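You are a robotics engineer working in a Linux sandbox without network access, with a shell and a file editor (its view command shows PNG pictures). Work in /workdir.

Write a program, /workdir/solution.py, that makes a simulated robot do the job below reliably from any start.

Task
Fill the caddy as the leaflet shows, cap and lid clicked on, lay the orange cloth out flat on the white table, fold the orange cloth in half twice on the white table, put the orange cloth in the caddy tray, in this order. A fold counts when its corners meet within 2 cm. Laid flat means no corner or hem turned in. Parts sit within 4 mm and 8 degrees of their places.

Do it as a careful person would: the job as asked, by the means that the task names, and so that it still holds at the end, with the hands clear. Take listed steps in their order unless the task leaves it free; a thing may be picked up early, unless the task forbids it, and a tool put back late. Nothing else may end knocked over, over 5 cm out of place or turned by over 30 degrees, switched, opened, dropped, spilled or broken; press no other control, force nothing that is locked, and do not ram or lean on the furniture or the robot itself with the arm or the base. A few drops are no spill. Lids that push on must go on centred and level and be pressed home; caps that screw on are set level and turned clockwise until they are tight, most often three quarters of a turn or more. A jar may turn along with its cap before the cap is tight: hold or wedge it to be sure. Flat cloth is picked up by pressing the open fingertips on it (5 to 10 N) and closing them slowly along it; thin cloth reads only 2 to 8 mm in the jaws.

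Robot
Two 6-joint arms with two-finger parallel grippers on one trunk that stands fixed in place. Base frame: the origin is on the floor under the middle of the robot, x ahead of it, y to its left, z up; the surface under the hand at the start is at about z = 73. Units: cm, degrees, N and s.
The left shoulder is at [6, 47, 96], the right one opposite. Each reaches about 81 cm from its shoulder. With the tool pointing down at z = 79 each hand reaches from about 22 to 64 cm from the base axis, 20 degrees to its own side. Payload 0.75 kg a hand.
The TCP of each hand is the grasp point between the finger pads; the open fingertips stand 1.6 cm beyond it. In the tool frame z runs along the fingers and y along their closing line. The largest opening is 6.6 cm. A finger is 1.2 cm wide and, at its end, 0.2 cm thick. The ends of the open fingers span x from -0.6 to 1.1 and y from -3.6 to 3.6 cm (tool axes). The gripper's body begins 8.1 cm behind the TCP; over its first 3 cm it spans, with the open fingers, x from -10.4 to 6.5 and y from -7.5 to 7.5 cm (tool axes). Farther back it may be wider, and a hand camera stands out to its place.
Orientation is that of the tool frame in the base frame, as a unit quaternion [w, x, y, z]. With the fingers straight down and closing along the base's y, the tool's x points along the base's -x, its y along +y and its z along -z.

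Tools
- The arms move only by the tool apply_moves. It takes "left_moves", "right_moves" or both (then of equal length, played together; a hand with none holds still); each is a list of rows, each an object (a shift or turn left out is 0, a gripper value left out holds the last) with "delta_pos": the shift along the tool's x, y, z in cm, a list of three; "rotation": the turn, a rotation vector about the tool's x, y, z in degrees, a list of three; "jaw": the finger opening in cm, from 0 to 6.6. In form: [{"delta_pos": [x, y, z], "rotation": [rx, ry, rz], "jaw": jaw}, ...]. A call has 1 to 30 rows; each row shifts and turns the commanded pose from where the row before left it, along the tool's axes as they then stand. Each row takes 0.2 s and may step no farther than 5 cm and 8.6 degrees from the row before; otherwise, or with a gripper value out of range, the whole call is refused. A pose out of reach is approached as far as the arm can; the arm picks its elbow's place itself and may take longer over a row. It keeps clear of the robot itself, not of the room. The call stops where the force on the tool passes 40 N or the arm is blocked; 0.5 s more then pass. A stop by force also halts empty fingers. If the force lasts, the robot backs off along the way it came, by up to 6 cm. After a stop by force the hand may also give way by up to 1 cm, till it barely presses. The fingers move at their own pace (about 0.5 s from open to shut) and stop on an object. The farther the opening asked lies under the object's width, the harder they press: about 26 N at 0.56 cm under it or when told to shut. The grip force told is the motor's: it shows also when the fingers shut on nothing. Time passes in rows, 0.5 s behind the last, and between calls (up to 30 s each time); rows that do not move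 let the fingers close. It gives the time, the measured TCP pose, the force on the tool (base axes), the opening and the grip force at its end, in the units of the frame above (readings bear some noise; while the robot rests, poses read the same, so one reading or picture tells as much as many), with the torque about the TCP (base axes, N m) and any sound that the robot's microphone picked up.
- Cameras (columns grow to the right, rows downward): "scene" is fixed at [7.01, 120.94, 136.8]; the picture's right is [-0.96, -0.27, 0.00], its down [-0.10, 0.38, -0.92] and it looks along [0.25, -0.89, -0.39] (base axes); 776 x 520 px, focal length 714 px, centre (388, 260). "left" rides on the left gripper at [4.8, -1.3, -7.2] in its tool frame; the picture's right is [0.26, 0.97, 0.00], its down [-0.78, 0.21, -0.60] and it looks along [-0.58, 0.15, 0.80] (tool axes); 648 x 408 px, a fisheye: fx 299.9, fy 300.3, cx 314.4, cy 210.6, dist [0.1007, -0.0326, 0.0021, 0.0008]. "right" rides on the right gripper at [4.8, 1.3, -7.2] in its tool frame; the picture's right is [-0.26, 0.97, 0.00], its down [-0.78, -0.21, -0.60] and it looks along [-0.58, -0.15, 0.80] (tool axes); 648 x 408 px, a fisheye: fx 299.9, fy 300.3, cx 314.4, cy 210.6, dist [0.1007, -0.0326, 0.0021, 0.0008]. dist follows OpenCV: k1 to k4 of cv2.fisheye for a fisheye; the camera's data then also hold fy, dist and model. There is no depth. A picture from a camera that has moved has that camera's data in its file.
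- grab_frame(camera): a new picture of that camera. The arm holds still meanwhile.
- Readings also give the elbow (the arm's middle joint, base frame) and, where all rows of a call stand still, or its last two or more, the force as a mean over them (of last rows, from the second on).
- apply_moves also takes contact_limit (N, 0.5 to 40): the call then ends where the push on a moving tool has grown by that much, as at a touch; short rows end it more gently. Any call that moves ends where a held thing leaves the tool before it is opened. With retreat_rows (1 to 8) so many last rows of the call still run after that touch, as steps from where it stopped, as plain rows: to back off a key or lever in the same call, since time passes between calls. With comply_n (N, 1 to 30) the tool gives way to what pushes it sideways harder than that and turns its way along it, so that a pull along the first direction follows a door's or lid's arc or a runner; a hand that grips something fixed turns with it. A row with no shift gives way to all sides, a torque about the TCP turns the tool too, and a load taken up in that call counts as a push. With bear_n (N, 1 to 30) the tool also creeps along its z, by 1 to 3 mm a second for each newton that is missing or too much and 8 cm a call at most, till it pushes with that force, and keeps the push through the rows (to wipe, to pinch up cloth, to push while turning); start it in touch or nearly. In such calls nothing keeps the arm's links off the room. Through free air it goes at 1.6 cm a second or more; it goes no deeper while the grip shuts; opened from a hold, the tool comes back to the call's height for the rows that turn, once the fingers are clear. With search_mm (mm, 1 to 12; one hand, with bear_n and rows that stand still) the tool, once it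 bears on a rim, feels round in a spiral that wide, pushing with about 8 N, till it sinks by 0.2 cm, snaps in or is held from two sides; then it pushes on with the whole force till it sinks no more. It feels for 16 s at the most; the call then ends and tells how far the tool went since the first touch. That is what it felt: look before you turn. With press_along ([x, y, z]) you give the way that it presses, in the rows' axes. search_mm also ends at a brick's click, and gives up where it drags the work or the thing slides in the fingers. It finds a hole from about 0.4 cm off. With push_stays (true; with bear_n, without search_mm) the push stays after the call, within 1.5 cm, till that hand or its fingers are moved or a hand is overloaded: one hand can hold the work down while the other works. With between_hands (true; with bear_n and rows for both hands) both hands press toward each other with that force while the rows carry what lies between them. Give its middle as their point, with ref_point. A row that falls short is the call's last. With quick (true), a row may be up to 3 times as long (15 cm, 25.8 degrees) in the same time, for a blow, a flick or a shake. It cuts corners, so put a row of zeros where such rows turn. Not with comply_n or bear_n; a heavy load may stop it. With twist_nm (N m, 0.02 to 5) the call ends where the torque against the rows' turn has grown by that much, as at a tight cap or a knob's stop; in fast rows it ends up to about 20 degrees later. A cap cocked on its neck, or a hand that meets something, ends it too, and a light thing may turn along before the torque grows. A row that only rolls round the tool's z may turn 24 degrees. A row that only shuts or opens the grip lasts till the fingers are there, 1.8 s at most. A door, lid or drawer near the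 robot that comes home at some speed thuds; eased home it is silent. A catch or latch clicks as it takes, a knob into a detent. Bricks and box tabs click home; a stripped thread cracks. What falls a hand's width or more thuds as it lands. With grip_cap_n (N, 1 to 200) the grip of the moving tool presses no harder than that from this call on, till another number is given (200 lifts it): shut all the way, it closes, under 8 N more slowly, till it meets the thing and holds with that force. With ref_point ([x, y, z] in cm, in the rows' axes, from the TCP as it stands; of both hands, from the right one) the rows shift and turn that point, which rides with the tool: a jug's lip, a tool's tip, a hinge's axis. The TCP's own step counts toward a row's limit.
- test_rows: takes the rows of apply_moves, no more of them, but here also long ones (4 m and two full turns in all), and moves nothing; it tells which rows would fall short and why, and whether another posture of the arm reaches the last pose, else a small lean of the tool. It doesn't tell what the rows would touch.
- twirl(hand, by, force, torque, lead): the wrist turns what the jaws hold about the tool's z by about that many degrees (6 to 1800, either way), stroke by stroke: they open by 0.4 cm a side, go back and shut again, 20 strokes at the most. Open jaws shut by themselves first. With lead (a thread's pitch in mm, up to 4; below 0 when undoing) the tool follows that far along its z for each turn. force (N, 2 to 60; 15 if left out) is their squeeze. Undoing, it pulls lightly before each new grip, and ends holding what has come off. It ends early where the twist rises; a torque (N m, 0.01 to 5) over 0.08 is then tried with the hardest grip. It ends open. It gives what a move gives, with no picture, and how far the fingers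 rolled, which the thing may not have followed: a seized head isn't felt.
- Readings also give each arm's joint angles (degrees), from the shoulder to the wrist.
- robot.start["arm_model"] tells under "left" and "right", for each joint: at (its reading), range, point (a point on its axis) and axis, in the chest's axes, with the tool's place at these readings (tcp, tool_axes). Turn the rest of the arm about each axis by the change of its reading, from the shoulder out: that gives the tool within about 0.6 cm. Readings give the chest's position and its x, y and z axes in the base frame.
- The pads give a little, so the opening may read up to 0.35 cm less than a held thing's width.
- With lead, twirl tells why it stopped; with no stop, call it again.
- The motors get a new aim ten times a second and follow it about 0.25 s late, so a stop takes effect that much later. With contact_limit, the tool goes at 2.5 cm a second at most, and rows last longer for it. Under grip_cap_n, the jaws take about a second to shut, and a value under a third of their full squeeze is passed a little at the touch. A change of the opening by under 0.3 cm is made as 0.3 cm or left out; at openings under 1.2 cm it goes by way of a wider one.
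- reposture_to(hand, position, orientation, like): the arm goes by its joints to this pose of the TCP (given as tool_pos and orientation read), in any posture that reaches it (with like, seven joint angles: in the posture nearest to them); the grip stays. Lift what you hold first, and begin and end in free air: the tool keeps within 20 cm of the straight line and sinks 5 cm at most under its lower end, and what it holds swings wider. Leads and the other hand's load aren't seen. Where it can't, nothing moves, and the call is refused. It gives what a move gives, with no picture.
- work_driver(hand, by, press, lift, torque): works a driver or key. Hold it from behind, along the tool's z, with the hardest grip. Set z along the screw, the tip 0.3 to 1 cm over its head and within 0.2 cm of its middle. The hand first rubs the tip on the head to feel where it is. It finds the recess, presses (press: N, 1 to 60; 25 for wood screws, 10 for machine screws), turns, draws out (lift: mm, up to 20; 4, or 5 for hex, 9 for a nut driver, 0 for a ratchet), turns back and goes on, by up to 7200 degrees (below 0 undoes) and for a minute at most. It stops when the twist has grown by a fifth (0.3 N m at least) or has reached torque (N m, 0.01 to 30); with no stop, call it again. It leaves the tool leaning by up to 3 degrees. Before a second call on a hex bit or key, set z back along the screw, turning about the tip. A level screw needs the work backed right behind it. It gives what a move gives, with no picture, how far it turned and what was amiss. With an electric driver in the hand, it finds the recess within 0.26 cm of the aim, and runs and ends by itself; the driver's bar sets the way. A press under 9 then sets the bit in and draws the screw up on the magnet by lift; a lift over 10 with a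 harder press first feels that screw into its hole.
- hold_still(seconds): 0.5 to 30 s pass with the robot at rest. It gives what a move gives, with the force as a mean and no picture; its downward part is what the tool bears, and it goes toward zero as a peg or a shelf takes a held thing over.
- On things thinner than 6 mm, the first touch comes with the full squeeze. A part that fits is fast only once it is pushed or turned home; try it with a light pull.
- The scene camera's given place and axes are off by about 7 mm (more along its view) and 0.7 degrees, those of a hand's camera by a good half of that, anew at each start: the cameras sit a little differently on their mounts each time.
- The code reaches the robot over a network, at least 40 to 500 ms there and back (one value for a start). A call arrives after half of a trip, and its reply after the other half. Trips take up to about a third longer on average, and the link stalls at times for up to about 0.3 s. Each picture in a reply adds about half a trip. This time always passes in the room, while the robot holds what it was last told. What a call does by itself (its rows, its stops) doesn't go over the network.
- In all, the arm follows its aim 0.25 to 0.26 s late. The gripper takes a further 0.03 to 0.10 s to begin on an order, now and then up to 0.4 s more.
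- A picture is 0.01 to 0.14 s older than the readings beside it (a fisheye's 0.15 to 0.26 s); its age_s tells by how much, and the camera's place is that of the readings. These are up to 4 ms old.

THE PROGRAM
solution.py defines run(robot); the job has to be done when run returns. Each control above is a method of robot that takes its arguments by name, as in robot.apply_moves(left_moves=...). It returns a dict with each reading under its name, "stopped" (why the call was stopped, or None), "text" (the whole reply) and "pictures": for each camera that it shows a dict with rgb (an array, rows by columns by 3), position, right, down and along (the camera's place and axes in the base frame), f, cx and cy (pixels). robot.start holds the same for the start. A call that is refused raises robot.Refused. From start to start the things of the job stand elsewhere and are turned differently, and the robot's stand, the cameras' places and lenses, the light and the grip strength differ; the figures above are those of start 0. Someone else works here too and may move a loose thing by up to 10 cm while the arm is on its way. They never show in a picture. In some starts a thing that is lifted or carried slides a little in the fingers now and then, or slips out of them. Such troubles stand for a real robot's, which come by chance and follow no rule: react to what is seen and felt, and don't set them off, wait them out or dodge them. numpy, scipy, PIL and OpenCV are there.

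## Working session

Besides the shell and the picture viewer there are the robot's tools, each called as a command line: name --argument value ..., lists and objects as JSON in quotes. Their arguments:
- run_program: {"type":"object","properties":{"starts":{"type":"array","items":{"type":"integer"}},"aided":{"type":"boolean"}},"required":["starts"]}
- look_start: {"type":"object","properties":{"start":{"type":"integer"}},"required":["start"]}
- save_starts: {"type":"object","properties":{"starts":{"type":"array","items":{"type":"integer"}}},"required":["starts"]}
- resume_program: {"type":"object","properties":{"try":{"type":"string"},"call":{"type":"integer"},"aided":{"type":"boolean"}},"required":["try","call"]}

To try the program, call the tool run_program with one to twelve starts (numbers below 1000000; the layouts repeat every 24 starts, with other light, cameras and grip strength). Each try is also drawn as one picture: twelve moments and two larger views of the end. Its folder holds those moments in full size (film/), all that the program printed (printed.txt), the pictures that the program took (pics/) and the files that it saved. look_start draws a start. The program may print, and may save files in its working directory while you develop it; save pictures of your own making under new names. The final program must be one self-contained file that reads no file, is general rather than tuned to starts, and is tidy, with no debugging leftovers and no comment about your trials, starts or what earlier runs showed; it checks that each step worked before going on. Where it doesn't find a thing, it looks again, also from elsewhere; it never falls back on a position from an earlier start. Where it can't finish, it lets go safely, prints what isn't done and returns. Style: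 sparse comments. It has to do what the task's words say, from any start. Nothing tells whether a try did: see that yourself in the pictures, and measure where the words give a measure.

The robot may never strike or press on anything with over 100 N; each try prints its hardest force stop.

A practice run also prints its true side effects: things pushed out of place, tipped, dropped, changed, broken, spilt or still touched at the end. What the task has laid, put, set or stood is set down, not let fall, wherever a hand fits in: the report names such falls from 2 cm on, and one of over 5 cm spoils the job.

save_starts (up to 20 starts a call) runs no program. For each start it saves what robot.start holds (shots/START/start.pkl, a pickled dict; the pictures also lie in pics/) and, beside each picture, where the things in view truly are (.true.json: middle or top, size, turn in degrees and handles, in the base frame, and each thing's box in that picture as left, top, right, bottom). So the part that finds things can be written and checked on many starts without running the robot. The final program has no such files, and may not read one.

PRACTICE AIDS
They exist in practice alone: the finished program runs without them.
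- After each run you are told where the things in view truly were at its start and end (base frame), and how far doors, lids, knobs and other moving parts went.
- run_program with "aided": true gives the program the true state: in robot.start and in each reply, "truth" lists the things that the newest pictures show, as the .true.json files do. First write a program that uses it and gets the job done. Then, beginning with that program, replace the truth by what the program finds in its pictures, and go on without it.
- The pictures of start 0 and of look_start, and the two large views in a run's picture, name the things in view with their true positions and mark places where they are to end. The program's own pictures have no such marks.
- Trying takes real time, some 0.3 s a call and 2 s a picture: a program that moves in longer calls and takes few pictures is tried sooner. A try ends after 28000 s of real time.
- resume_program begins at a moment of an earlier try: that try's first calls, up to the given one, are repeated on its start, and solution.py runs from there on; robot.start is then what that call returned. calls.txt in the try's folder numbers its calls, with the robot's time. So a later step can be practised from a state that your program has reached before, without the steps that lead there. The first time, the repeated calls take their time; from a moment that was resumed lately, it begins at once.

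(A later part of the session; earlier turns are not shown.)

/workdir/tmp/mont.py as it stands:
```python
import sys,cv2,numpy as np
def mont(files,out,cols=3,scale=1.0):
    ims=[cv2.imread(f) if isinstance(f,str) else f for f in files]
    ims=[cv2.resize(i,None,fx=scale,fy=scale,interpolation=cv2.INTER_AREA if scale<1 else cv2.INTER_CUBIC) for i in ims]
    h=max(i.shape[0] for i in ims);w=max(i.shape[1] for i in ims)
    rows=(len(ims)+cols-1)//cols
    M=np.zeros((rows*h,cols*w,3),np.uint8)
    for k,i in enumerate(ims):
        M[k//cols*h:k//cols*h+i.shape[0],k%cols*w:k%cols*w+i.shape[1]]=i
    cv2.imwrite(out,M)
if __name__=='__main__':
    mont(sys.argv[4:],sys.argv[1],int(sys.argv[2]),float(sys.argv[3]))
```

View /workdir/tmp/a.png

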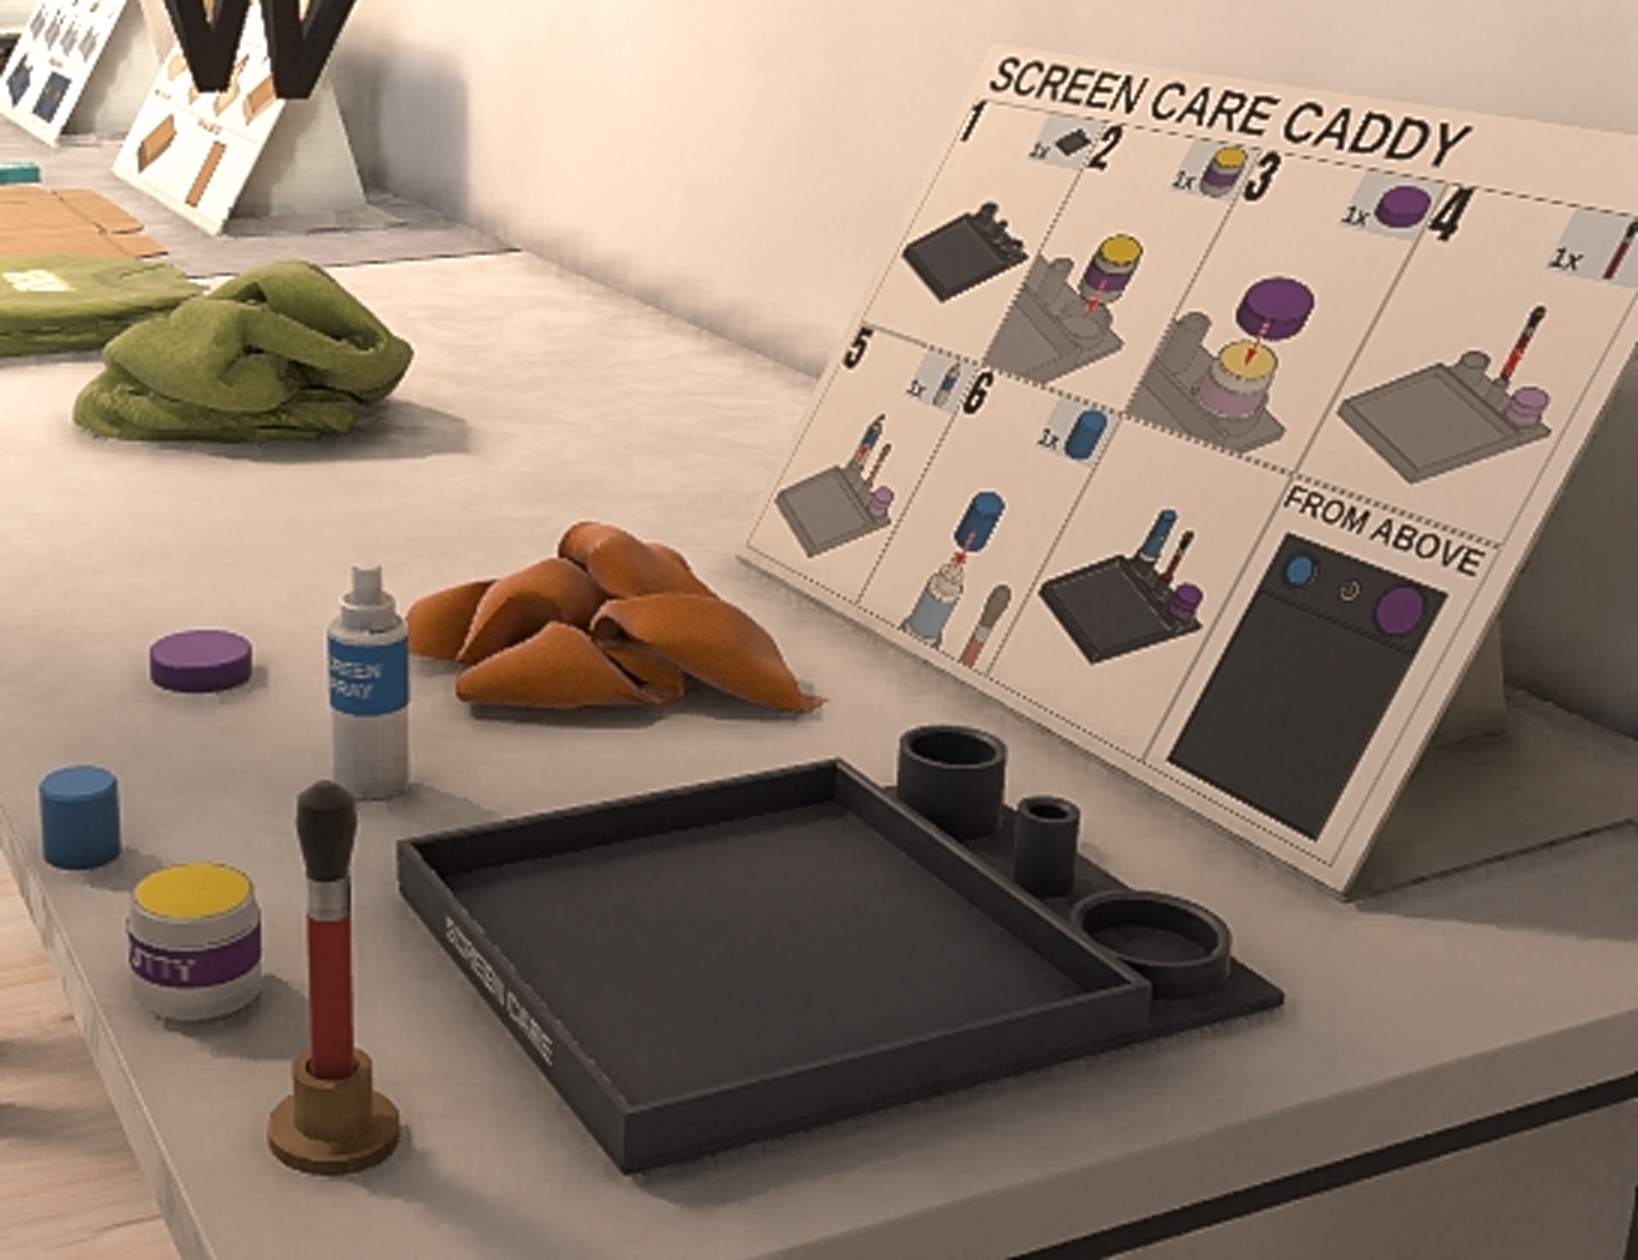

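View /workdir/tmp/m1.png

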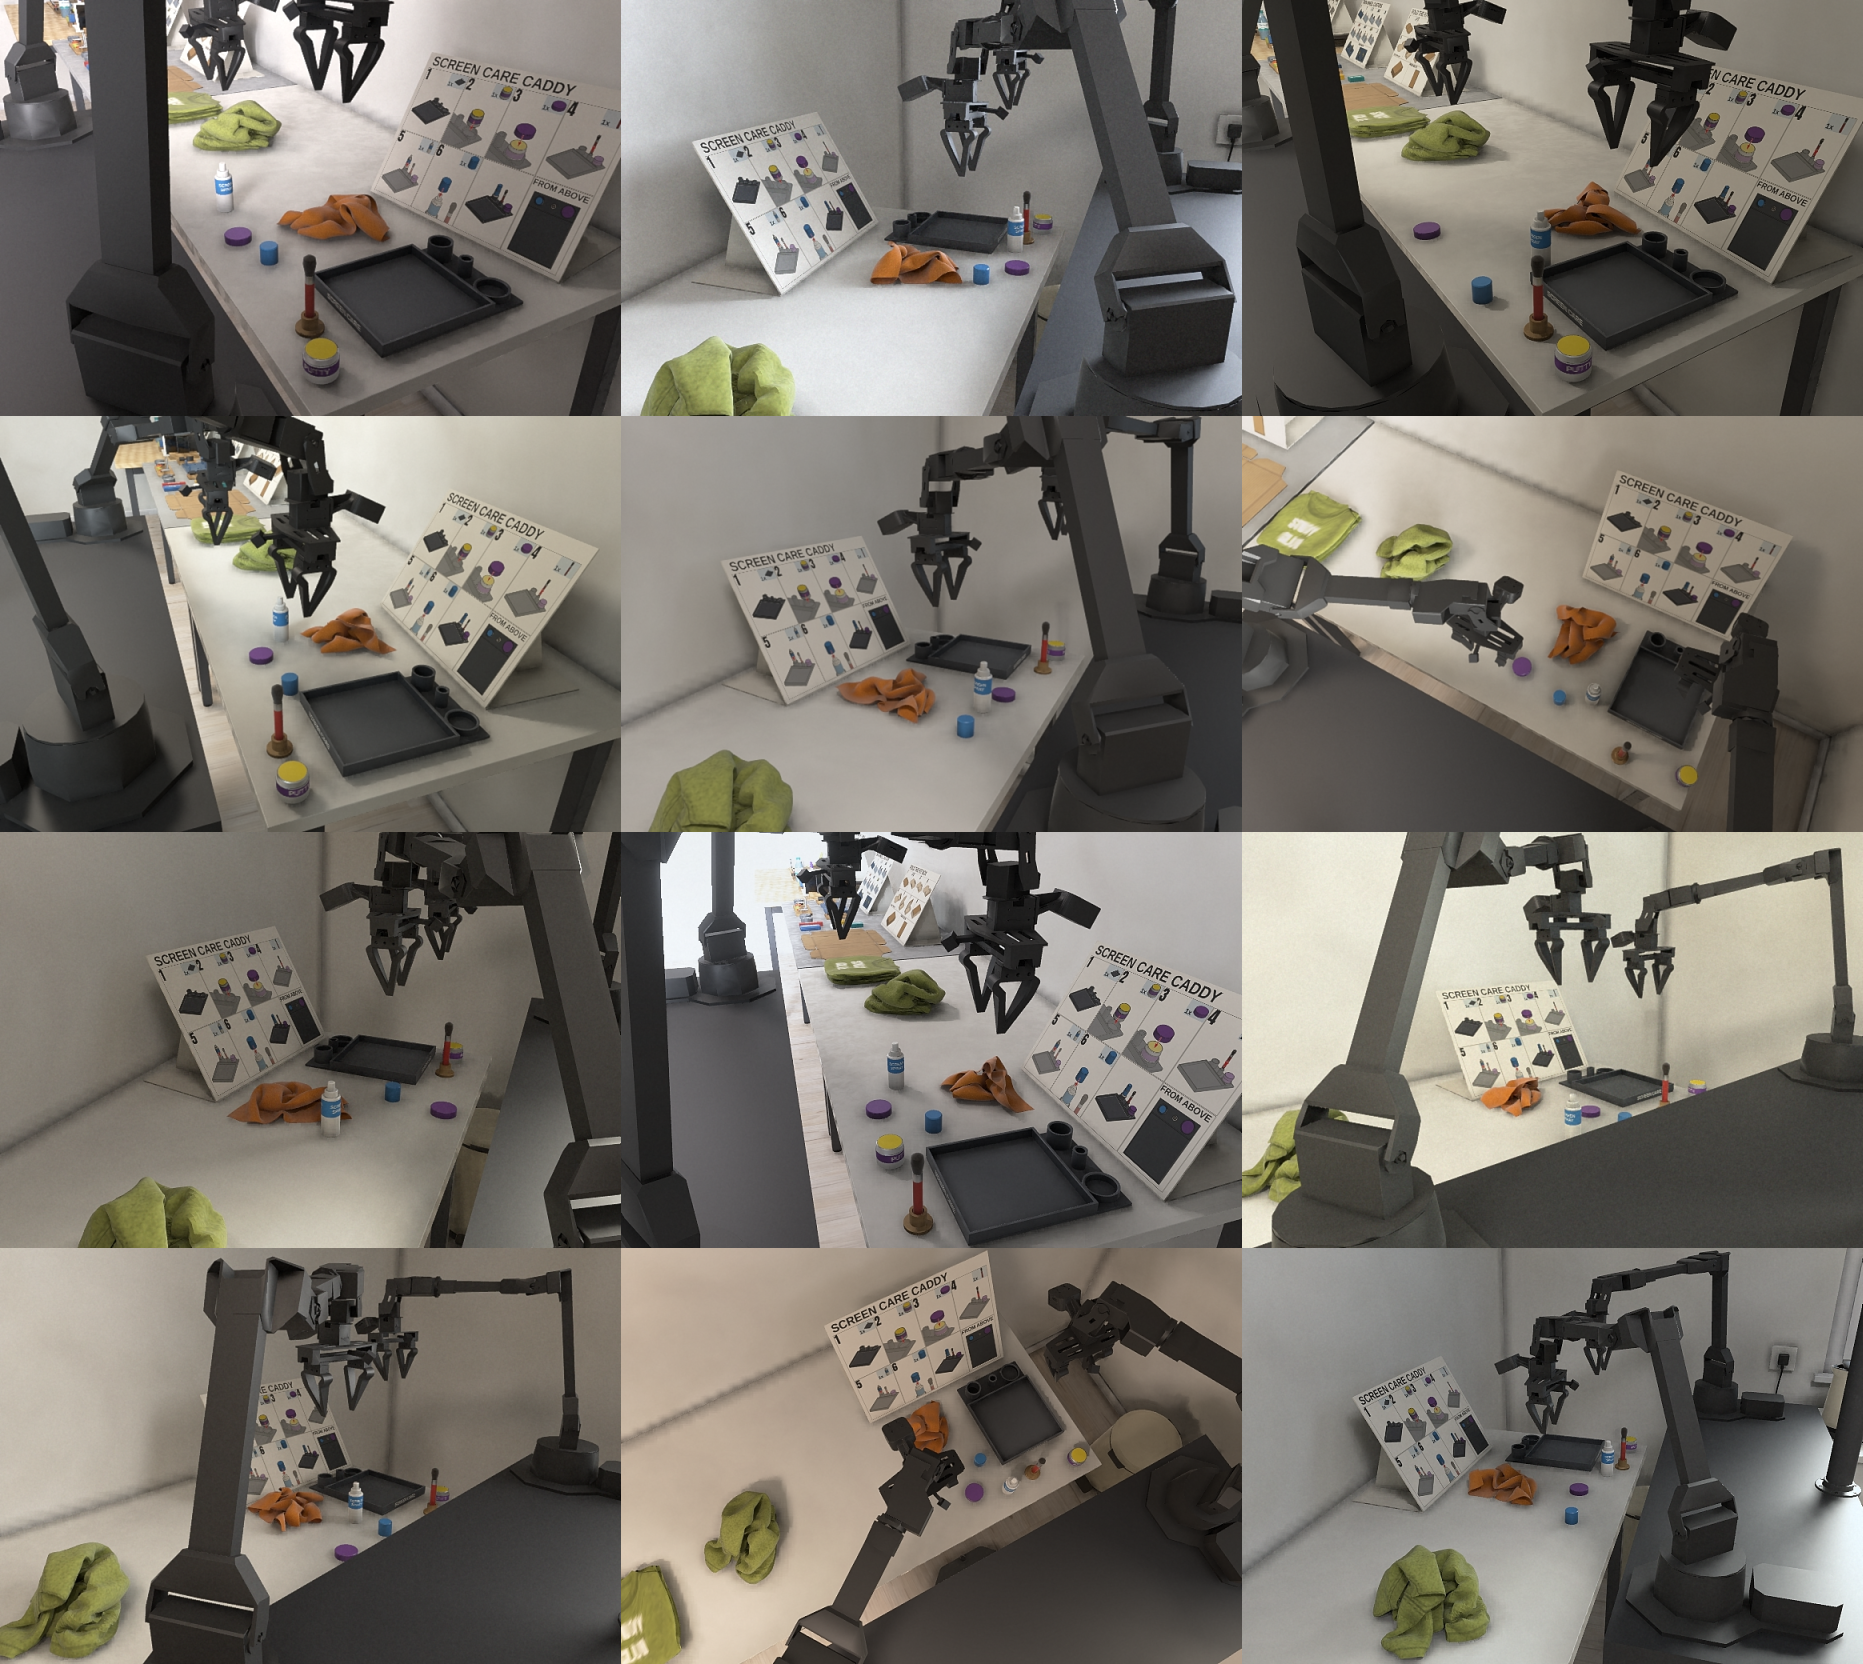

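```bash
cd /workdir; cat > solution.py <<'E'
import time, os, sys, numpy as np
def run(robot):
    print(os.getcwd(), sys.version, os.listdir('.'), os.path.exists('/workdir/tmp/mont.py'))
    print([a for a in dir(robot) if not a.startswith('_')])
    print(robot.start.keys())
    def show(tag,r):
        print('##',tag, 'pics',list(r.get('pictures',{}).keys()), 'wall %.1f'%(time.time()-t0)); print(r['text']); 
        print({k:v for k,v in r.items() if k not in('text','pictures','truth') and not k.startswith(('left','right','chest'))})
    t0=time.time()
    r=robot.apply_moves(right_moves=[{}]*2); show('still',r)
    for k in range(3):
        r=robot.apply_moves(right_moves=[{}]*2); print(r['time'],r['right_tool_pos'],r['right_orientation'])
    r=robot.apply_moves(right_moves=[{'delta_pos':[-2,0,0]}]*5); show('fwd',r)
    for k in range(3):
        r=robot.apply_moves(right_moves=[{}]*2); print(r['time'],r['right_tool_pos'],r['right_orientation'],r['right_force'])
    for k in range(6):
        r=robot.apply_moves(right_moves=[{'delta_pos':[0,0,0.1]}]); print('dz',r['time'],r['right_tool_pos'],r['right_orientation'],r['right_force'])
    for k in range(6):
        r=robot.apply_moves(right_moves=[{'delta_pos':[0,0,-0.1]}]); print('dz',r['time'],r['right_tool_pos'],r['right_orientation'],r['right_force'])
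    for k in range(6):
        r=robot.apply_moves(right_moves=[{'delta_pos':[0,0.1,0]}]); print('dy',r['time'],r['right_tool_pos'],r['right_orientation'],r['right_force'])
    for k in range(6):
        r=robot.apply_moves(right_moves=[{'delta_pos':[0,-0.1,0]}]); print('dy',r['time'],r['right_tool_pos'],r['right_orientation'],r['right_force'])
    r=robot.grab_frame(camera='right'); show('grab',r)
    r=robot.test_rows(right_moves=[{'delta_pos':[-30,0,0]}]); show('test',r)
    r=robot.hold_still(seconds=1); show('hold',r)
    r=robot.apply_moves(right_moves=[{'delta_pos':[2,0,0]}]*5); show('back',r)
E
```

```text
(no output)
```

run_program --starts '[0]' --aided true

```text
start 0: the program ran to its end; ended at 32 s after 36 calls; force stops 0; side effects: none; picture: runs/003_start0/film.png
truly, at the start (base frame, cm): screen spray middle [31.5, -15.2, 77.8], turned 131.0 degrees; dust brush middle [28.4, -21.0, 79.1], turned -84.0 degrees; putty tin middle [28.5, -33.4, 74.8], turned -22.0 degrees; spray cap middle [34.3, 11.9, 74.5], turned 134.0 degrees; putty lid middle [36.2, -3.2, 73.6], turned 49.0 degrees; orange cloth middle [53.6, 0.9, 74.7], its own corners [[44.5, 8.4, 74.0], [47.2, 2.6, 73.1], [54.4, -11.3, 73.1], [58.9, 3.6, 75.0]], 30% lying open; white table top [56.8, 28.0, 73.0], turned -90.0 degrees; caddy tray top [45.3, -25.0, 73.6], turned -90.0 degrees; brush stand middle [28.4, -21.0, 74.2], turned -84.0 degrees; cleaning caddy middle [48.2, -25.0, 74.8], turned -90.0 degrees; leaflet middle [77.2, -3.2, 86.3], turned -91.0 degrees; green t-shirt middle [50.2, 49.2, 76.5], its own corners (two of the hem, then the upper outer ends) [[52.6, 43.1, 73.1], [47.9, 48.2, 73.1], [51.2, 59.9, 73.1], [54.0, 51.6, 73.1]], the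 middle of its top edge [52.3, 50.7, 80.7], 17% lying open
truly, at the end (base frame, cm): screen spray middle [31.5, -15.2, 77.8], turned 131.0 degrees; dust brush middle [28.4, -21.0, 79.1], turned -84.0 degrees; putty tin middle [28.5, -33.4, 74.8], turned -22.0 degrees; spray cap middle [34.3, 11.9, 74.5], turned 134.0 degrees; putty lid middle [36.2, -3.2, 73.6], turned 49.0 degrees; orange cloth middle [53.6, 0.9, 74.7], its own corners [[44.5, 8.4, 74.0], [47.2, 2.6, 73.1], [54.4, -11.3, 73.1], [58.9, 3.6, 75.0]], 30% lying open; white table top [56.8, 28.0, 73.0], turned -90.0 degrees; caddy tray top [45.3, -25.0, 73.6], turned -90.0 degrees; brush stand middle [28.4, -21.0, 74.2], turned -84.0 degrees; cleaning caddy middle [48.2, -25.0, 74.8], turned -90.0 degrees; leaflet middle [77.2, -3.2, 86.3], turned -91.0 degrees; green t-shirt middle [50.2, 49.2, 76.5], its own corners (two of the hem, then the upper outer ends) [[52.6, 43.1, 73.1], [47.9, 48.2, 73.1], [51.2, 59.9, 73.1], [54.0, 51.6, 73.1]], the middle of its top edge [52.3, 50.7, 80.7], 17% lying open
9] [-0.01, -0.003, 1.0, -0.007] [-4.4, -4.4, -2.2]
dy 23.6 [46.06, -20.63, 100.6] [-0.01, -0.003, 1.0, -0.006] [-3.7, -3.9, -1.8]
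dy 24.4 [46.07, -20.62, 100.6] [-0.01, -0.003, 1.0, -0.006] [-4.0, -2.8, -1.7]
dy 25.2 [46.07, -20.62, 100.6] [-0.01, -0.003, 1.0, -0.006] [-2.5, -1.5, -0.7]
dy 26.0 [46.07, -20.61, 100.6] [-0.01, -0.003, 1.0, -0.006] [-2.6, -1.0, -1.3]
dy 26.8 [46.1, -20.6, 100.6] [-0.009, -0.003, 1.0, -0.006] [0.7, 0.7, 1.2]
dy 27.7 [46.13, -20.58, 100.57] [-0.009, -0.003, 1.0, -0.005] [2.8, 1.4, 1.4]
dy 28.6 [46.12, -20.59, 100.56] [-0.009, -0.003, 1.0, -0.006] [2.1, 1.8, 1.7]
## grab pics ['right'] wall 40.2
taken
{'stopped': None, 'taken': ''}
## test pics [] wall 40.7
right hand would fall short: row 1 (row 1: the arm is stretched; short by 21.9 cm and 0.0 degrees; no clear posture reaches the last pose from here)
{'stopped': None}
## hold pics [] wall 43.1
time: 30.4
left_tool_pos: [39.94, 11.97, 96.31]
left_orientation: [-0.009, 0.002, 1.0, 0.006]
left_force: [0.2, 0.8, -1.1]
left_mean force: [0.1, -0.18, 0.08]
left_ft_torque: [-0.03, 0.0, -0.03]
left_finger_gap: 6.6
left_grasp_force: 0.1
left_joint angles: [45.8, 28.1, 0.0, 68.4, 0.3, 84.7, 45.5]
left_elbow: [19.51, 33.09, 119.71]
right_tool_pos: [46.12, -20.61, 100.53]
right_orientation: [-0.009, -0.003, 1.0, -0.006]
right_force: [1.1, 1.0, 1.6]
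right_mean force: [2.0, 1.8, 1.49]
right_ft_torque: [-0.03, 0.03, -0.04]
right_finger_gap: 6.6
right_grasp_force: 0.0
right_joint angles: [33.3, 25.9, 0.0, 63.9, 0.0, 91.5, 33.0]
right_elbow: [21.4, -36.9, 120.39]
chest position: [0.01, -0.01, 95.99]
chest axes: [[1.0, 0.0, 0.0], [0.0, 1.0, 0.0], [0.0, 0.0, 1.0]]
{'stopped': None, 'time': 30.4}
## back pics [] wall 45.3
time: 32.0
left_tool_pos: [39.98, 12.07, 96.33]
left_orientation: [-0.008, 0.003, 1.0, 0.008]
left_force: [-0.2, 0.9, -0.5]
left_ft_torque: [-0.05, 0.02, 0.0]
left_finger_gap: 6.6
left_grasp_force: 0.0
left_joint angles: [45.8, 28.1, 0.0, 68.4, 0.0, 84.8, 45.5]
left_elbow: [19.51, 33.09, 119.71]
right_tool_pos: [36.31, -20.87, 100.14]
right_orientation: [-0.011, -0.004, 1.0, -0.009]
right_force: [3.4, 2.8, 1.3]
right_ft_torque: [-0.08, 0.0, 0.09]
right_finger_gap: 6.6
right_grasp_force: 0.1
right_joint angles: [40.7, 9.7, 0.0, 88.8, 0.0, 83.2, 40.3]
right_elbow: [14.29, -39.9, 124.6]
right joints allow a turn about the tool's z of: [130.0, -210.0]
chest position: [0.01, -0.01, 95.99]
chest axes: [[1.0, 0.0, 0.0], [0.0, 1.0, 0.0], [0.0, 0.0, 1.0]]
{'stopped': None, 'time': 32.0}
```

```bash
cd /workdir; ls runs/003_start0 runs/003_start0/*/; head -c 7000 runs/003_start0/printed.txt | grep -v '^left\|^chest'; head -20 runs/003_start0/calls.txt
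```

```text
runs/003_start0:
calls.txt
film
film.png
pics
printed.txt
solution.py

runs/003_start0/film/:
00_0s.png
01_6s.png
02_6s.png
03_11s.png
04_11s.png
05_17s.png
06_17s.png
07_23s.png
08_23s.png
09_28s.png
10_28s.png
11_32s.png

runs/003_start0/pics/:
000_left.json
000_left.png
000_right.json
000_right.png
000_scene.json
000_scene.png
038_right.json
038_right.png
/workdir/runs/003_start0 3.13.15 (main, Aug  5 2026, 12:25:43) [GCC 15.3.0] ['.link', 'solution.py', 'printed.txt', 'pics'] True
['Refused', 'start']
dict_keys(['stopped', 'text', 'time', 'left_tool_pos', 'left_orientation', 'left_force', 'left_ft_torque', 'left_finger_gap', 'left_grasp_force', 'left_joint angles', 'left_elbow', 'right_tool_pos', 'right_orientation', 'right_force', 'right_ft_torque', 'right_finger_gap', 'right_grasp_force', 'right_joint angles', 'right_elbow', 'chest position', 'chest axes', 'truth', 'pictures', 'arm_model'])
## still pics [] wall 1.4
time: 1.0
right_tool_pos: [36.09, -20.99, 100.7]
right_orientation: [-0.008, -0.002, 1.0, -0.007]
right_force: [-0.5, -1.2, -1.1]
right_mean force: [-0.92, -1.22, -0.57]
right_ft_torque: [0.05, -0.03, -0.02]
right_finger_gap: 6.6
right_grasp_force: 0.1
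right_joint angles: [40.9, 8.8, 0.0, 89.0, 0.0, 83.5, 40.6]
right_elbow: [13.89, -40.22, 124.7]
right joints allow a turn about the tool's z of: [130.0, -210.0]
{'stopped': None, 'time': 1.0}
2.0 [36.09, -20.99, 100.71] [-0.008, -0.002, 1.0, -0.007]
3.0 [36.09, -20.98, 100.71] [-0.008, -0.002, 1.0, -0.007]
4.2 [36.1, -20.98, 100.71] [-0.008, -0.002, 1.0, -0.007]
## fwd pics [] wall 7.2
time: 5.8
right_tool_pos: [45.71, -20.8, 100.76]
right_orientation: [-0.01, -0.002, 1.0, -0.007]
right_force: [-5.1, -2.6, -2.0]
right_ft_torque: [0.03, -0.05, -0.06]
right_finger_gap: 6.6
right_grasp_force: 0.1
right_joint angles: [33.4, 25.0, 0.0, 64.9, 0.0, 91.5, 33.2]
right_elbow: [21.11, -37.12, 120.69]
right joints allow a turn about the tool's z of: [140.0, -200.0]
{'stopped': None, 'time': 5.8}
6.8 [45.79, -20.76, 100.77] [-0.011, -0.002, 1.0, -0.007] [-4.1, -2.5, -3.1]
7.8 [45.8, -20.76, 100.78] [-0.01, -0.002, 1.0, -0.007] [-4.6, -2.1, -1.6]
8.8 [45.81, -20.76, 100.78] [-0.01, -0.002, 1.0, -0.006] [-4.8, -2.4, -1.3]
dz 9.6 [45.9, -20.7, 100.72] [-0.009, -0.002, 1.0, -0.006] [-2.6, -1.6, -0.1]
dz 10.4 [45.95, -20.67, 100.69] [-0.008, -0.002, 1.0, -0.005] [-0.7, -0.8, 1.0]
dz 11.3 [46.02, -20.66, 100.63] [-0.006, -0.003, 1.0, -0.004] [1.5, 0.5, 2.1]
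dz 12.1 [46.07, -20.76, 100.61] [-0.006, -0.003, 1.0, -0.004] [0.8, 1.7, 2.4]
dz 12.9 [46.05, -20.75, 100.43] [-0.007, -0.003, 1.0, -0.004] [1.2, 0.6, 1.6]
dz 13.7 [46.06, -20.76, 100.35] [-0.007, -0.003, 1.0, -0.004] [-1.4, -0.1, 0.3]
dz 14.5 [46.06, -20.77, 100.33] [-0.007, -0.003, 1.0, -0.005] [0.1, -0.3, 1.0]
dz 15.3 [46.04, -20.78, 100.32] [-0.008, -0.003, 1.0, -0.005] [-1.2, -0.5, 0.7]
dz 16.1 [46.04, -20.78, 100.31] [-0.008, -0.003, 1.0, -0.005] [0.6, -0.7, 1.3]
dz 16.9 [46.01, -20.81, 100.29] [-0.009, -0.003, 1.0, -0.006] [-1.7, -1.1, -0.4]
dz 17.8 [45.95, -20.85, 100.3] [-0.01, -0.002, 1.0, -0.007] [-3.0, -2.2, -1.2]
dz 18.6 [45.88, -20.9, 100.3] [-0.012, -0.002, 1.0, -0.008] [-3.7, -1.8, -1.9]
dy 19.4 [45.89, -20.9, 100.31] [-0.012, -0.002, 1.0, -0.008] [-2.5, -2.1, -2.0]
dy 20.2 [45.92, -20.88, 100.37] [-0.012, -0.002, 1.0, -0.008] [-3.6, -2.0, -2.0]
dy 21.0 [45.96, -20.84, 100.57] [-0.011, -0.003, 1.0, -0.007] [-5.2, -4.1, -1.8]
dy 21.9 [46.11, -20.73, 100.59] [-0.011, -0.003, 1.0, -0.007] [-4.5, -3.7, -2.1]
dy 22.7 [46.06, -20.64, 100.59] [-0.01, -0.003, 1.0, -0.007] [-4.4, -4.4, -2.2]
dy 23.6 [46.06, -20.63, 100.6] [-0.01, -0.003, 1.0, -0.006] [-3.7, -3.9, -1.8]
dy 24.4 [46.07, -20.62, 100.6] [-0.01, -0.003, 1.0, -0.006] [-4.0, -2.8, -1.7]
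dy 25.2 [46.07, -20.62, 100.6] [-0.01, -0.003, 1.0, -0.006] [-2.5, -1.5, -0.7]
dy 26.0 [46.07, -20.61, 100.6] [-0.01, -0.003, 1.0, -0.006] [-2.6, -1.0, -1.3]
dy 26.8 [46.1, -20.6, 100.6] [-0.009, -0.003, 1.0, -0.006] [0.7, 0.7, 1.2]
dy 27.7 [46.13, -20.58, 100.57] [-0.009, -0.003, 1.0, -0.005] [2.8, 1.4, 1.4]
dy 28.6 [46.12, -20.59, 100.56] [-0.009, -0.003, 1.0, -0.006] [2.1, 1.8, 1.7]
## grab pics ['right'] wall 40.2
taken
{'stopped': None, 'taken': ''}
## test pics [] wall 40.7
right hand would fall short: row 1 (row 1: the arm is stretched; short by 21.9 cm and 0.0 degrees; no clear posture reaches the last pose from here)
{'stopped': None}
## hold pics [] wall 43.1
time: 30.4
right_tool_pos: [46.12, -20.61, 100.53]
right_orientation: [-0.009, -0.003, 1.0, -0.006]
right_force: [1.1, 1.0, 1.6]
right_mean force: [2.0, 1.8, 1.49]
right_ft_torque: [-0.03, 0.03, -0.04]
right_finger_gap: 6.6
right_grasp_force: 0.0
right_joint angles: [33.3, 25.9, 0.0, 63.9, 0.0, 91.5, 33.0]
right_elbow: [21.4, -36.9, 120.39]
{'stopped': None, 'time': 30.4}
## back pics [] wall 45.3
time: 32.0
right_tool_pos: [36.31, -20.87, 100.14]
right_orientation: [-0.011, -0.004, 1.0, -0.009]
right_force: [3.4, 2.8, 1.3]
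right_ft_torque: [-0.08, 0.0, 0.09]
right_finger_gap: 6.6
right_grasp_force: 0.1
right_joint angles: [40.7, 9.7, 0.0, 88.8, 0.0, 83.2, 40.3]
right_elbow: [14.29, -39.9, 124.6]
right joints allow a turn about the tool's z of: [130.0, -210.0]
{'stopped': None, 'time': 32.0}
1 1.0 s apply_moves
2 2.0 s apply_moves
3 3.0 s apply_moves
4 4.2 s apply_moves
5 5.8 s apply_moves
6 6.8 s apply_moves
7 7.8 s apply_moves
8 8.8 s apply_moves
9 9.6 s apply_moves
10 10.4 s apply_moves
11 11.3 s apply_moves
12 12.1 s apply_moves
13 12.9 s apply_moves
14 13.7 s apply_moves
15 14.5 s apply_moves
16 15.3 s apply_moves
17 16.1 s apply_moves
18 16.9 s apply_moves
19 17.8 s apply_moves
20 18.6 s apply_moves
```

```bash
cd /workdir; cat > tmp/geo.py <<'E'
import numpy as np, json, pickle, cv2
from scipy.spatial.transform import Rotation as Rot
from scipy.optimize import least_squares
def camRp(c):
    R=np.stack([c['right'],c['down'],c['along']],1).astype(float)
    u,_,vt=np.linalg.svd(R); return u@vt,np.array(c['position'],float)
def proj(c,R,p,X):
    x=(np.atleast_2d(X)-p)@R
    if c.get('model')=='fisheye':
        r=np.hypot(x[:,0],x[:,1])+1e-12; th=np.arctan2(r,x[:,2]); k=c['dist']
        d=th*(1+k[0]*th**2+k[1]*th**4+k[2]*th**6+k[3]*th**8)
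        return np.stack([c['cx']+c['f']*d*x[:,0]/r,c['cy']+c['fy']*d*x[:,1]/r],1)
    return np.stack([c['cx']+c['f']*x[:,0]/x[:,2],c['cy']+c['f']*x[:,1]/x[:,2]],1)
def boxpts(t):
    s=np.array(t['size'])/2; a=np.radians(t['yaw']); R=np.array([[np.cos(a),-np.sin(a),0],[np.sin(a),np.cos(a),0],[0,0,1]])
    return np.array([[i,j,k] for i in(-1,1) for j in(-1,1) for k in(-1,1)])*s@R.T+t['centre']
def fitbox(c,things,W=648,H=408):
    R0,p0=camRp(c)
    ts=[t for t in things if 'size' in t and 'centre' in t and 'box' in t]
    def res(v):
        R=Rot.from_rotvec(np.radians(v[:3])).as_matrix()@R0;p=p0+v[3:]
        o=[]
        for t in ts:
            q=proj(c,R,p,boxpts(t)); b=np.r_[q.min(0),q.max(0)]
            for k in range(4):
                if 1<t['box'][k]<(W,H)[k%2]-2: o.append(b[k]-t['box'][k])
        return np.array(o)
    n=len(res(np.zeros(6)))
    if n<9: return None
    s=least_squares(res,np.zeros(6),loss='soft_l1')
    return s.x,np.sqrt(np.mean(res(s.x)**2)),n
if __name__=='__main__':
  for s in range(24):
    for cn in ['right','left']:
        c=json.load(open(f'shots/{s}/pics/000_{cn}.json'));T=json.load(open(f'shots/{s}/pics/000_{cn}.true.json'))
        f=fitbox(c,T['things'])
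        if f: print(s,cn,np.round(f[0],2),'rms %.2f n %d'%f[1:], c['f'],c['cx'],c['cy'])
E
python3 tmp/geo.py
```

```text
0 right [ 2.49 -1.6  -2.35 -1.09  0.75  1.29] rms 12.54 n 27 299.9 314.4 210.6
0 left [  1.72 -13.97  -5.79  -7.65   0.97   5.16] rms 20.72 n 16 299.9 314.4 210.6
1 right [-3.63  3.89  0.64  1.13  3.46  1.8 ] rms 3.69 n 26 299.9 314.4 210.6
1 left [ 3.5  -8.94  5.3  -8.82 -2.44  2.84] rms 10.94 n 25 299.9 314.4 210.6
2 right [-7.38  0.54  4.31 -0.25  2.39  1.51] rms 4.60 n 27 299.9 314.4 210.6
2 left [-0.81 -0.69  3.33 -2.24 -0.67 -0.25] rms 4.56 n 23 299.9 314.4 210.6
3 right [-1.34  1.38 -0.07  0.31  1.58  1.83] rms 3.95 n 28 299.9 314.4 210.6
3 left [ 5.74  1.71  3.82 -1.65 -2.89  3.43] rms 5.44 n 21 299.9 314.4 210.6
4 right [-2.58 -4.61  7.63 -1.24 -0.97  0.54] rms 11.04 n 25 299.9 314.4 210.6
4 left [ 1.14 -7.58 -2.24 -2.7  -0.45  2.2 ] rms 12.59 n 23 299.9 314.4 210.6
5 right [-2.65  1.77  5.82  0.42  0.45  0.95] rms 3.35 n 28 299.9 314.4 210.6
5 left [ 3.76 -0.56  5.59 -2.35 -3.31  1.76] rms 11.72 n 28 299.9 314.4 210.6
6 right [-10.78 -24.3   -0.47 -20.75   6.67  -1.29] rms 16.87 n 16 299.9 314.4 210.6
6 left [ 5.35 -1.27  1.58 -0.69 -2.61  0.3 ] rms 17.97 n 27 299.9 314.4 210.6
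7 right [ 2.8   0.22  1.61 -0.7   2.42  1.3 ] rms 4.06 n 28 299.9 314.4 210.6
7 left [  7.74 -27.95   5.89 -15.03  -4.91  -2.4 ] rms 10.35 n 14 299.9 314.4 210.6
8 right [-3.92 -4.46  2.48 -1.46  0.82  0.69] rms 25.71 n 24 299.9 314.4 210.6
8 left [ 1.94 -2.99  0.59 -3.88 -0.95  1.72] rms 15.47 n 29 299.9 314.4 210.6
9 right [-4.3   0.01  4.55  0.76  0.12  0.99] rms 4.82 n 22 299.9 314.4 210.6
9 left [  3.62 -20.87   3.92 -13.34  -1.8    0.57] rms 12.50 n 15 299.9 314.4 210.6
10 right [-1.33 -2.5   0.7  -1.62  0.95  0.61] rms 9.17 n 18 299.9 314.4 210.6
10 left [ 0.82 -6.11  3.57 -5.55 -0.04  1.49] rms 12.83 n 22 299.9 314.4 210.6
11 right [ -3.49 -10.58   7.58  -5.52   1.07   0.12] rms 17.20 n 20 299.9 314.4 210.6
11 left [-3.96 -8.   -3.01 -3.63  4.03 -0.62] rms 20.60 n 21 299.9 314.4 210.6
12 right [-0.75 -2.43 -1.32 -0.23  1.58  0.97] rms 3.33 n 27 299.9 314.4 210.6
12 left [ 0.64 -6.95  0.96 -4.31  1.08  0.61] rms 13.22 n 23 299.9 314.4 210.6
13 right [-0.96 -1.21  0.48 -1.53  0.02 -0.13] rms 5.10 n 25 299.9 314.4 210.6
13 left [  2.4  -12.19  -1.27  -5.02   0.09   0.73] rms 11.59 n 16 299.9 314.4 210.6
14 right [-2.25 -2.11  2.56 -0.2   1.81  0.7 ] rms 8.83 n 30 299.9 314.4 210.6
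14 left [  6.59 -16.74   2.22  -8.62  -0.68   2.84] rms 17.83 n 15 299.9 314.4 210.6
15 right [ 2.04 -0.83 -1.89  0.21 -0.32 -0.01] rms 5.62 n 18 299.9 314.4 210.6
15 left [ -3.83 -17.54  -1.02  -7.27   2.54  -2.09] rms 10.10 n 16 299.9 314.4 210.6
16 right [-1.01 -0.43  2.42 -0.15 -0.09  1.08] rms 13.13 n 31 299.9 314.4 210.6
16 left [ 6.44 -1.   -3.28 -1.77 -1.41  2.83] rms 12.37 n 25 299.9 314.4 210.6
17 right [-1.17 -3.57 -1.81 -1.55  2.    0.23] rms 9.38 n 31 299.9 314.4 210.6
17 left [ 4.670e+00 -1.689e+01 -3.250e+00 -9.360e+00 -3.200e-01  1.000e-02] rms 19.49 n 17 299.9 314.4 210.6
18 right [-2.68 -1.7  -0.86 -0.55  1.34  0.51] rms 4.43 n 22 299.9 314.4 210.6
18 left [ 3.8   2.68  3.01 -0.58 -2.    2.55] rms 9.30 n 21 299.9 314.4 210.6
19 right [-4.38 -1.31  0.86 -0.83  0.97  1.22] rms 11.06 n 29 299.9 314.4 210.6
19 left [  1.54 -12.63  -0.52  -8.    -0.67   0.24] rms 22.02 n 23 299.9 314.4 210.6
20 right [ -0.68 -13.75  -2.52  -9.15   2.22  -1.95] rms 15.86 n 20 299.9 314.4 210.6
20 left [ 1.69 -5.89  1.1  -3.37 -1.32  0.5 ] rms 15.80 n 30 299.9 314.4 210.6
21 right [-1.9  -8.69  1.99 -2.86  0.74 -0.18] rms 15.30 n 20 299.9 314.4 210.6
21 left [ 2.57  0.78  0.19 -1.07 -2.08  2.91] rms 14.24 n 30 299.9 314.4 210.6
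22 right [ 2.13 -4.15 -3.23 -4.42  0.73  1.79] rms 20.16 n 20 299.9 314.4 210.6
22 left [ 6.05 -4.05 -2.57 -1.55 -4.41  4.02] rms 9.61 n 29 299.9 314.4 210.6
23 right [ 1.79 -5.57 -2.62 -5.59  1.09  0.8 ] rms 15.86 n 21 299.9 314.4 210.6
23 left [-5.13 -5.24 -2.5  -1.8   4.08 -0.71] rms 13.16 n 20 299.9 314.4 210.6
```

```bash
mkdir -p /workdir/src /workdir/exp; cd /workdir; cat > src/a_core.py <<'E'
import math

import cv2
import numpy as np
from scipy import ndimage
from scipy.optimize import least_squares
from scipy.spatial.transform import Rotation

UP = np.array([0.0, 0.0, 1.0])
TABLE = 73.0
UPPER_ARM, FOREARM, HAND = 30.59, 30.0, 19.97


class Trouble(Exception):
    """A step that cannot be finished."""


def vec(*a):
    return np.array(a, float)


def norm(v):
    return float(np.linalg.norm(v))


def unit(v):
    return np.asarray(v, float) / max(norm(v), 1e-9)


def at(xy, z):
    return vec(xy[0], xy[1], z)


def wrap(a, period=360.0):
    return (a + period / 2) % period - period / 2


def heading(v):
    return math.degrees(math.atan2(v[1], v[0]))


def toward(angle):
    return vec(math.cos(math.radians(angle)), math.sin(math.radians(angle)))


def turn(rotvec_deg):
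    return Rotation.from_rotvec(np.radians(rotvec_deg)).as_matrix()


def turn_of(matrix):
    return np.degrees(Rotation.from_matrix(matrix).as_rotvec())


def attitude(yaw, lean=0.0, roll=0.0):
    """Tool axes. The camera looks toward yaw; lean tips the fingers that way, roll to the left of it."""
    return turn([0, 0, yaw]) @ turn([roll, 0, 0]) @ turn([0, -lean, 0]) @ np.diag([-1.0, 1.0, -1.0])


def angles_of(R):
    yaw, roll, pitch = Rotation.from_matrix(R @ np.diag([-1.0, 1.0, -1.0])).as_euler('ZXY', degrees=True)
    return vec(yaw, -pitch, roll)
E
cat > exp/common.py <<'E'

import pickle, time, os


class Logged:
    def __init__(self, robot):
        self._r = robot; self.start = robot.start; self.Refused = robot.Refused
        self._f = open('log.pkl', 'wb'); self.n = 0; self.t0 = time.time(); self.last = robot.start
        self._dump('start', {}, robot.start)
    def _dump(self, name, kw, r):
        r = dict(r)
        if r.get('pictures'):
            r['pictures'] = {c: dict(p, rgb=None) for c, p in r['pictures'].items()}
        pickle.dump((self.n, name, kw, r, time.time() - self.t0), self._f); self._f.flush()
    def __getattr__(self, name):
        fn = getattr(self._r, name)
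        def call(**kw):
            r = fn(**kw); self.n += 1; self.last = r
            self._dump(name, kw, r)
            return r
        return call


class XArm:
    def __init__(s, robot, side):
        s.robot, s.side = robot, side
        s.sh = vec(6, 47 if side == 'left' else -47, 96)
        s.read(robot.start); s.sync()
    def read(s, r):
        s.p = vec(*r[s.side + '_tool_pos']); q = r[s.side + '_orientation']
        s.R = Rotation.from_quat([q[1], q[2], q[3], q[0]]).as_matrix()
        s.q = vec(*r[s.side + '_joint angles']); s.gap = r[s.side + '_finger_gap']; s.f = vec(*r[s.side + '_force']); s.r = r
    def sync(s):
        s.cp, s.ca = s.p.copy(), angles_of(s.R)
        az = heading(s.cp - s.sh); s.ca[0] = az + wrap(s.ca[0] - az)
    def rows(s, way, step=4.0, jaw=None):
        out = []
        for p, a in way:
            p = np.array(p, float); a = s.ca.copy() if a is None else np.r_[a, 0, 0][:3].astype(float)
            n = max(1, math.ceil(norm(p - s.cp) / step), math.ceil(norm(a - s.ca) / 7.5))
            p0, a0 = s.cp, s.ca
            for k in range(1, n + 1):
                pk, ak = p0 + (p - p0) * k / n, a0 + (a - a0) * k / n
                Rc = attitude(*s.ca)
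                row = {'delta_pos': list(map(float, Rc.T @ (pk - s.cp))), 'rotation': list(map(float, turn_of(Rc.T @ attitude(*ak))))}
                if jaw is not None: row['jaw'] = jaw
                out.append(row); s.cp, s.ca = pk, ak
        return out
    def play(s, rows, **kw):
        for k in range(0, len(rows), 30):
            r = s.robot.apply_moves(**{s.side + '_moves': rows[k:k + 30]}, **kw); s.read(r)
            if r['stopped']:
                print(s.side, 'STOPPED', r['stopped']); s.sync(); break
        return r
    def go(s, p, a=None, step=4.0, jaw=None, rest=0, **kw):
        return s.play(s.rows([(p, a)], step, jaw) + [{}] * rest, **kw)
    def az(s, p):
        return heading(vec(*p[:2]) - s.sh[:2])
    def shot(s, cam=None):
        return s.robot.grab_frame(camera=cam or s.side)


def truth_of(r):
    t = r.get('truth')
    if isinstance(t, dict): t = t.get('things', t)
    return {x['name']: x for x in t}
E
cat > exp/e1.py <<'E'

def run(robot):
    robot = Logged(robot)
    print(str(robot.start['truth'])[:300])
    T = truth_of(robot.start)
    L, Rr = XArm(robot, 'left'), XArm(robot, 'right')
    c = vec(*T['cleaning caddy']['centre']); k = vec(*T['orange cloth']['centre'])
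    L.go([k[0] - 14, k[1] + 6, 104], [-20, 0], rest=1); L.shot()
    L.go([k[0] - 12, k[1] + 8, 90], [-45, 10], rest=1); L.shot()
    L.go([35, 35, 100], [0, 0])
    sock = c + [9.3, 0, 0]
    for d, z, yaw, lean in [((-22, 0), 104, 0, 0), ((-14, 0), 96, 0, 0), ((-8, 0), 90, 0, 0), ((-6, -4), 90, 25, 20), ((0, -6), 84, 25, 20), ((0, 0), 84, 25, 20), ((-1, 5), 84, 30, 25),
                            ((-6, -6), 92, 90, 0), ((-6, -2), 92, 170, -20), ((-1, -3), 86, 170, -25), ((-28, 0), 97, 0, 0), ((-28, 0), 97, 40, 15), ((-28, 14), 97, 90, 0), ((-22, 0), 104, 0, 0)]:
        r = Rr.go([sock[0] + d[0], sock[1] + d[1], z], [yaw, lean], rest=1)
        print(np.round(Rr.p - Rr.cp, 2), np.round(angles_of(Rr.R) - Rr.ca, 1), Rr.q, Rr.f, r['time'], '%.0f' % (time.time() - robot.t0))
        Rr.shot()
    Rr.shot('scene')
E
cat > mk.sh <<'E'
#!/bin/bash
# usage: mk.sh file...  -> solution.py
cd /workdir; cat "$@" > solution.py; python3 -m py_compile solution.py && rm -rf __pycache__ && wc -l solution.py
E
chmod +x mk.sh; ./mk.sh src/a_core.py exp/common.py exp/e1.py; python3 -c "
from solution import *
print(attitude(0), attitude(0,20)[:,2], attitude(0,0,20)[:,2], angles_of(attitude(130,20,-10)))"
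```

```text
144 solution.py
[[-1.  0.  0.]
 [ 0.  1.  0.]
 [ 0.  0. -1.]] [ 0.34202014  0.         -0.93969262] [ 0.          0.34202014 -0.93969262] [130.  20. -10.]
```

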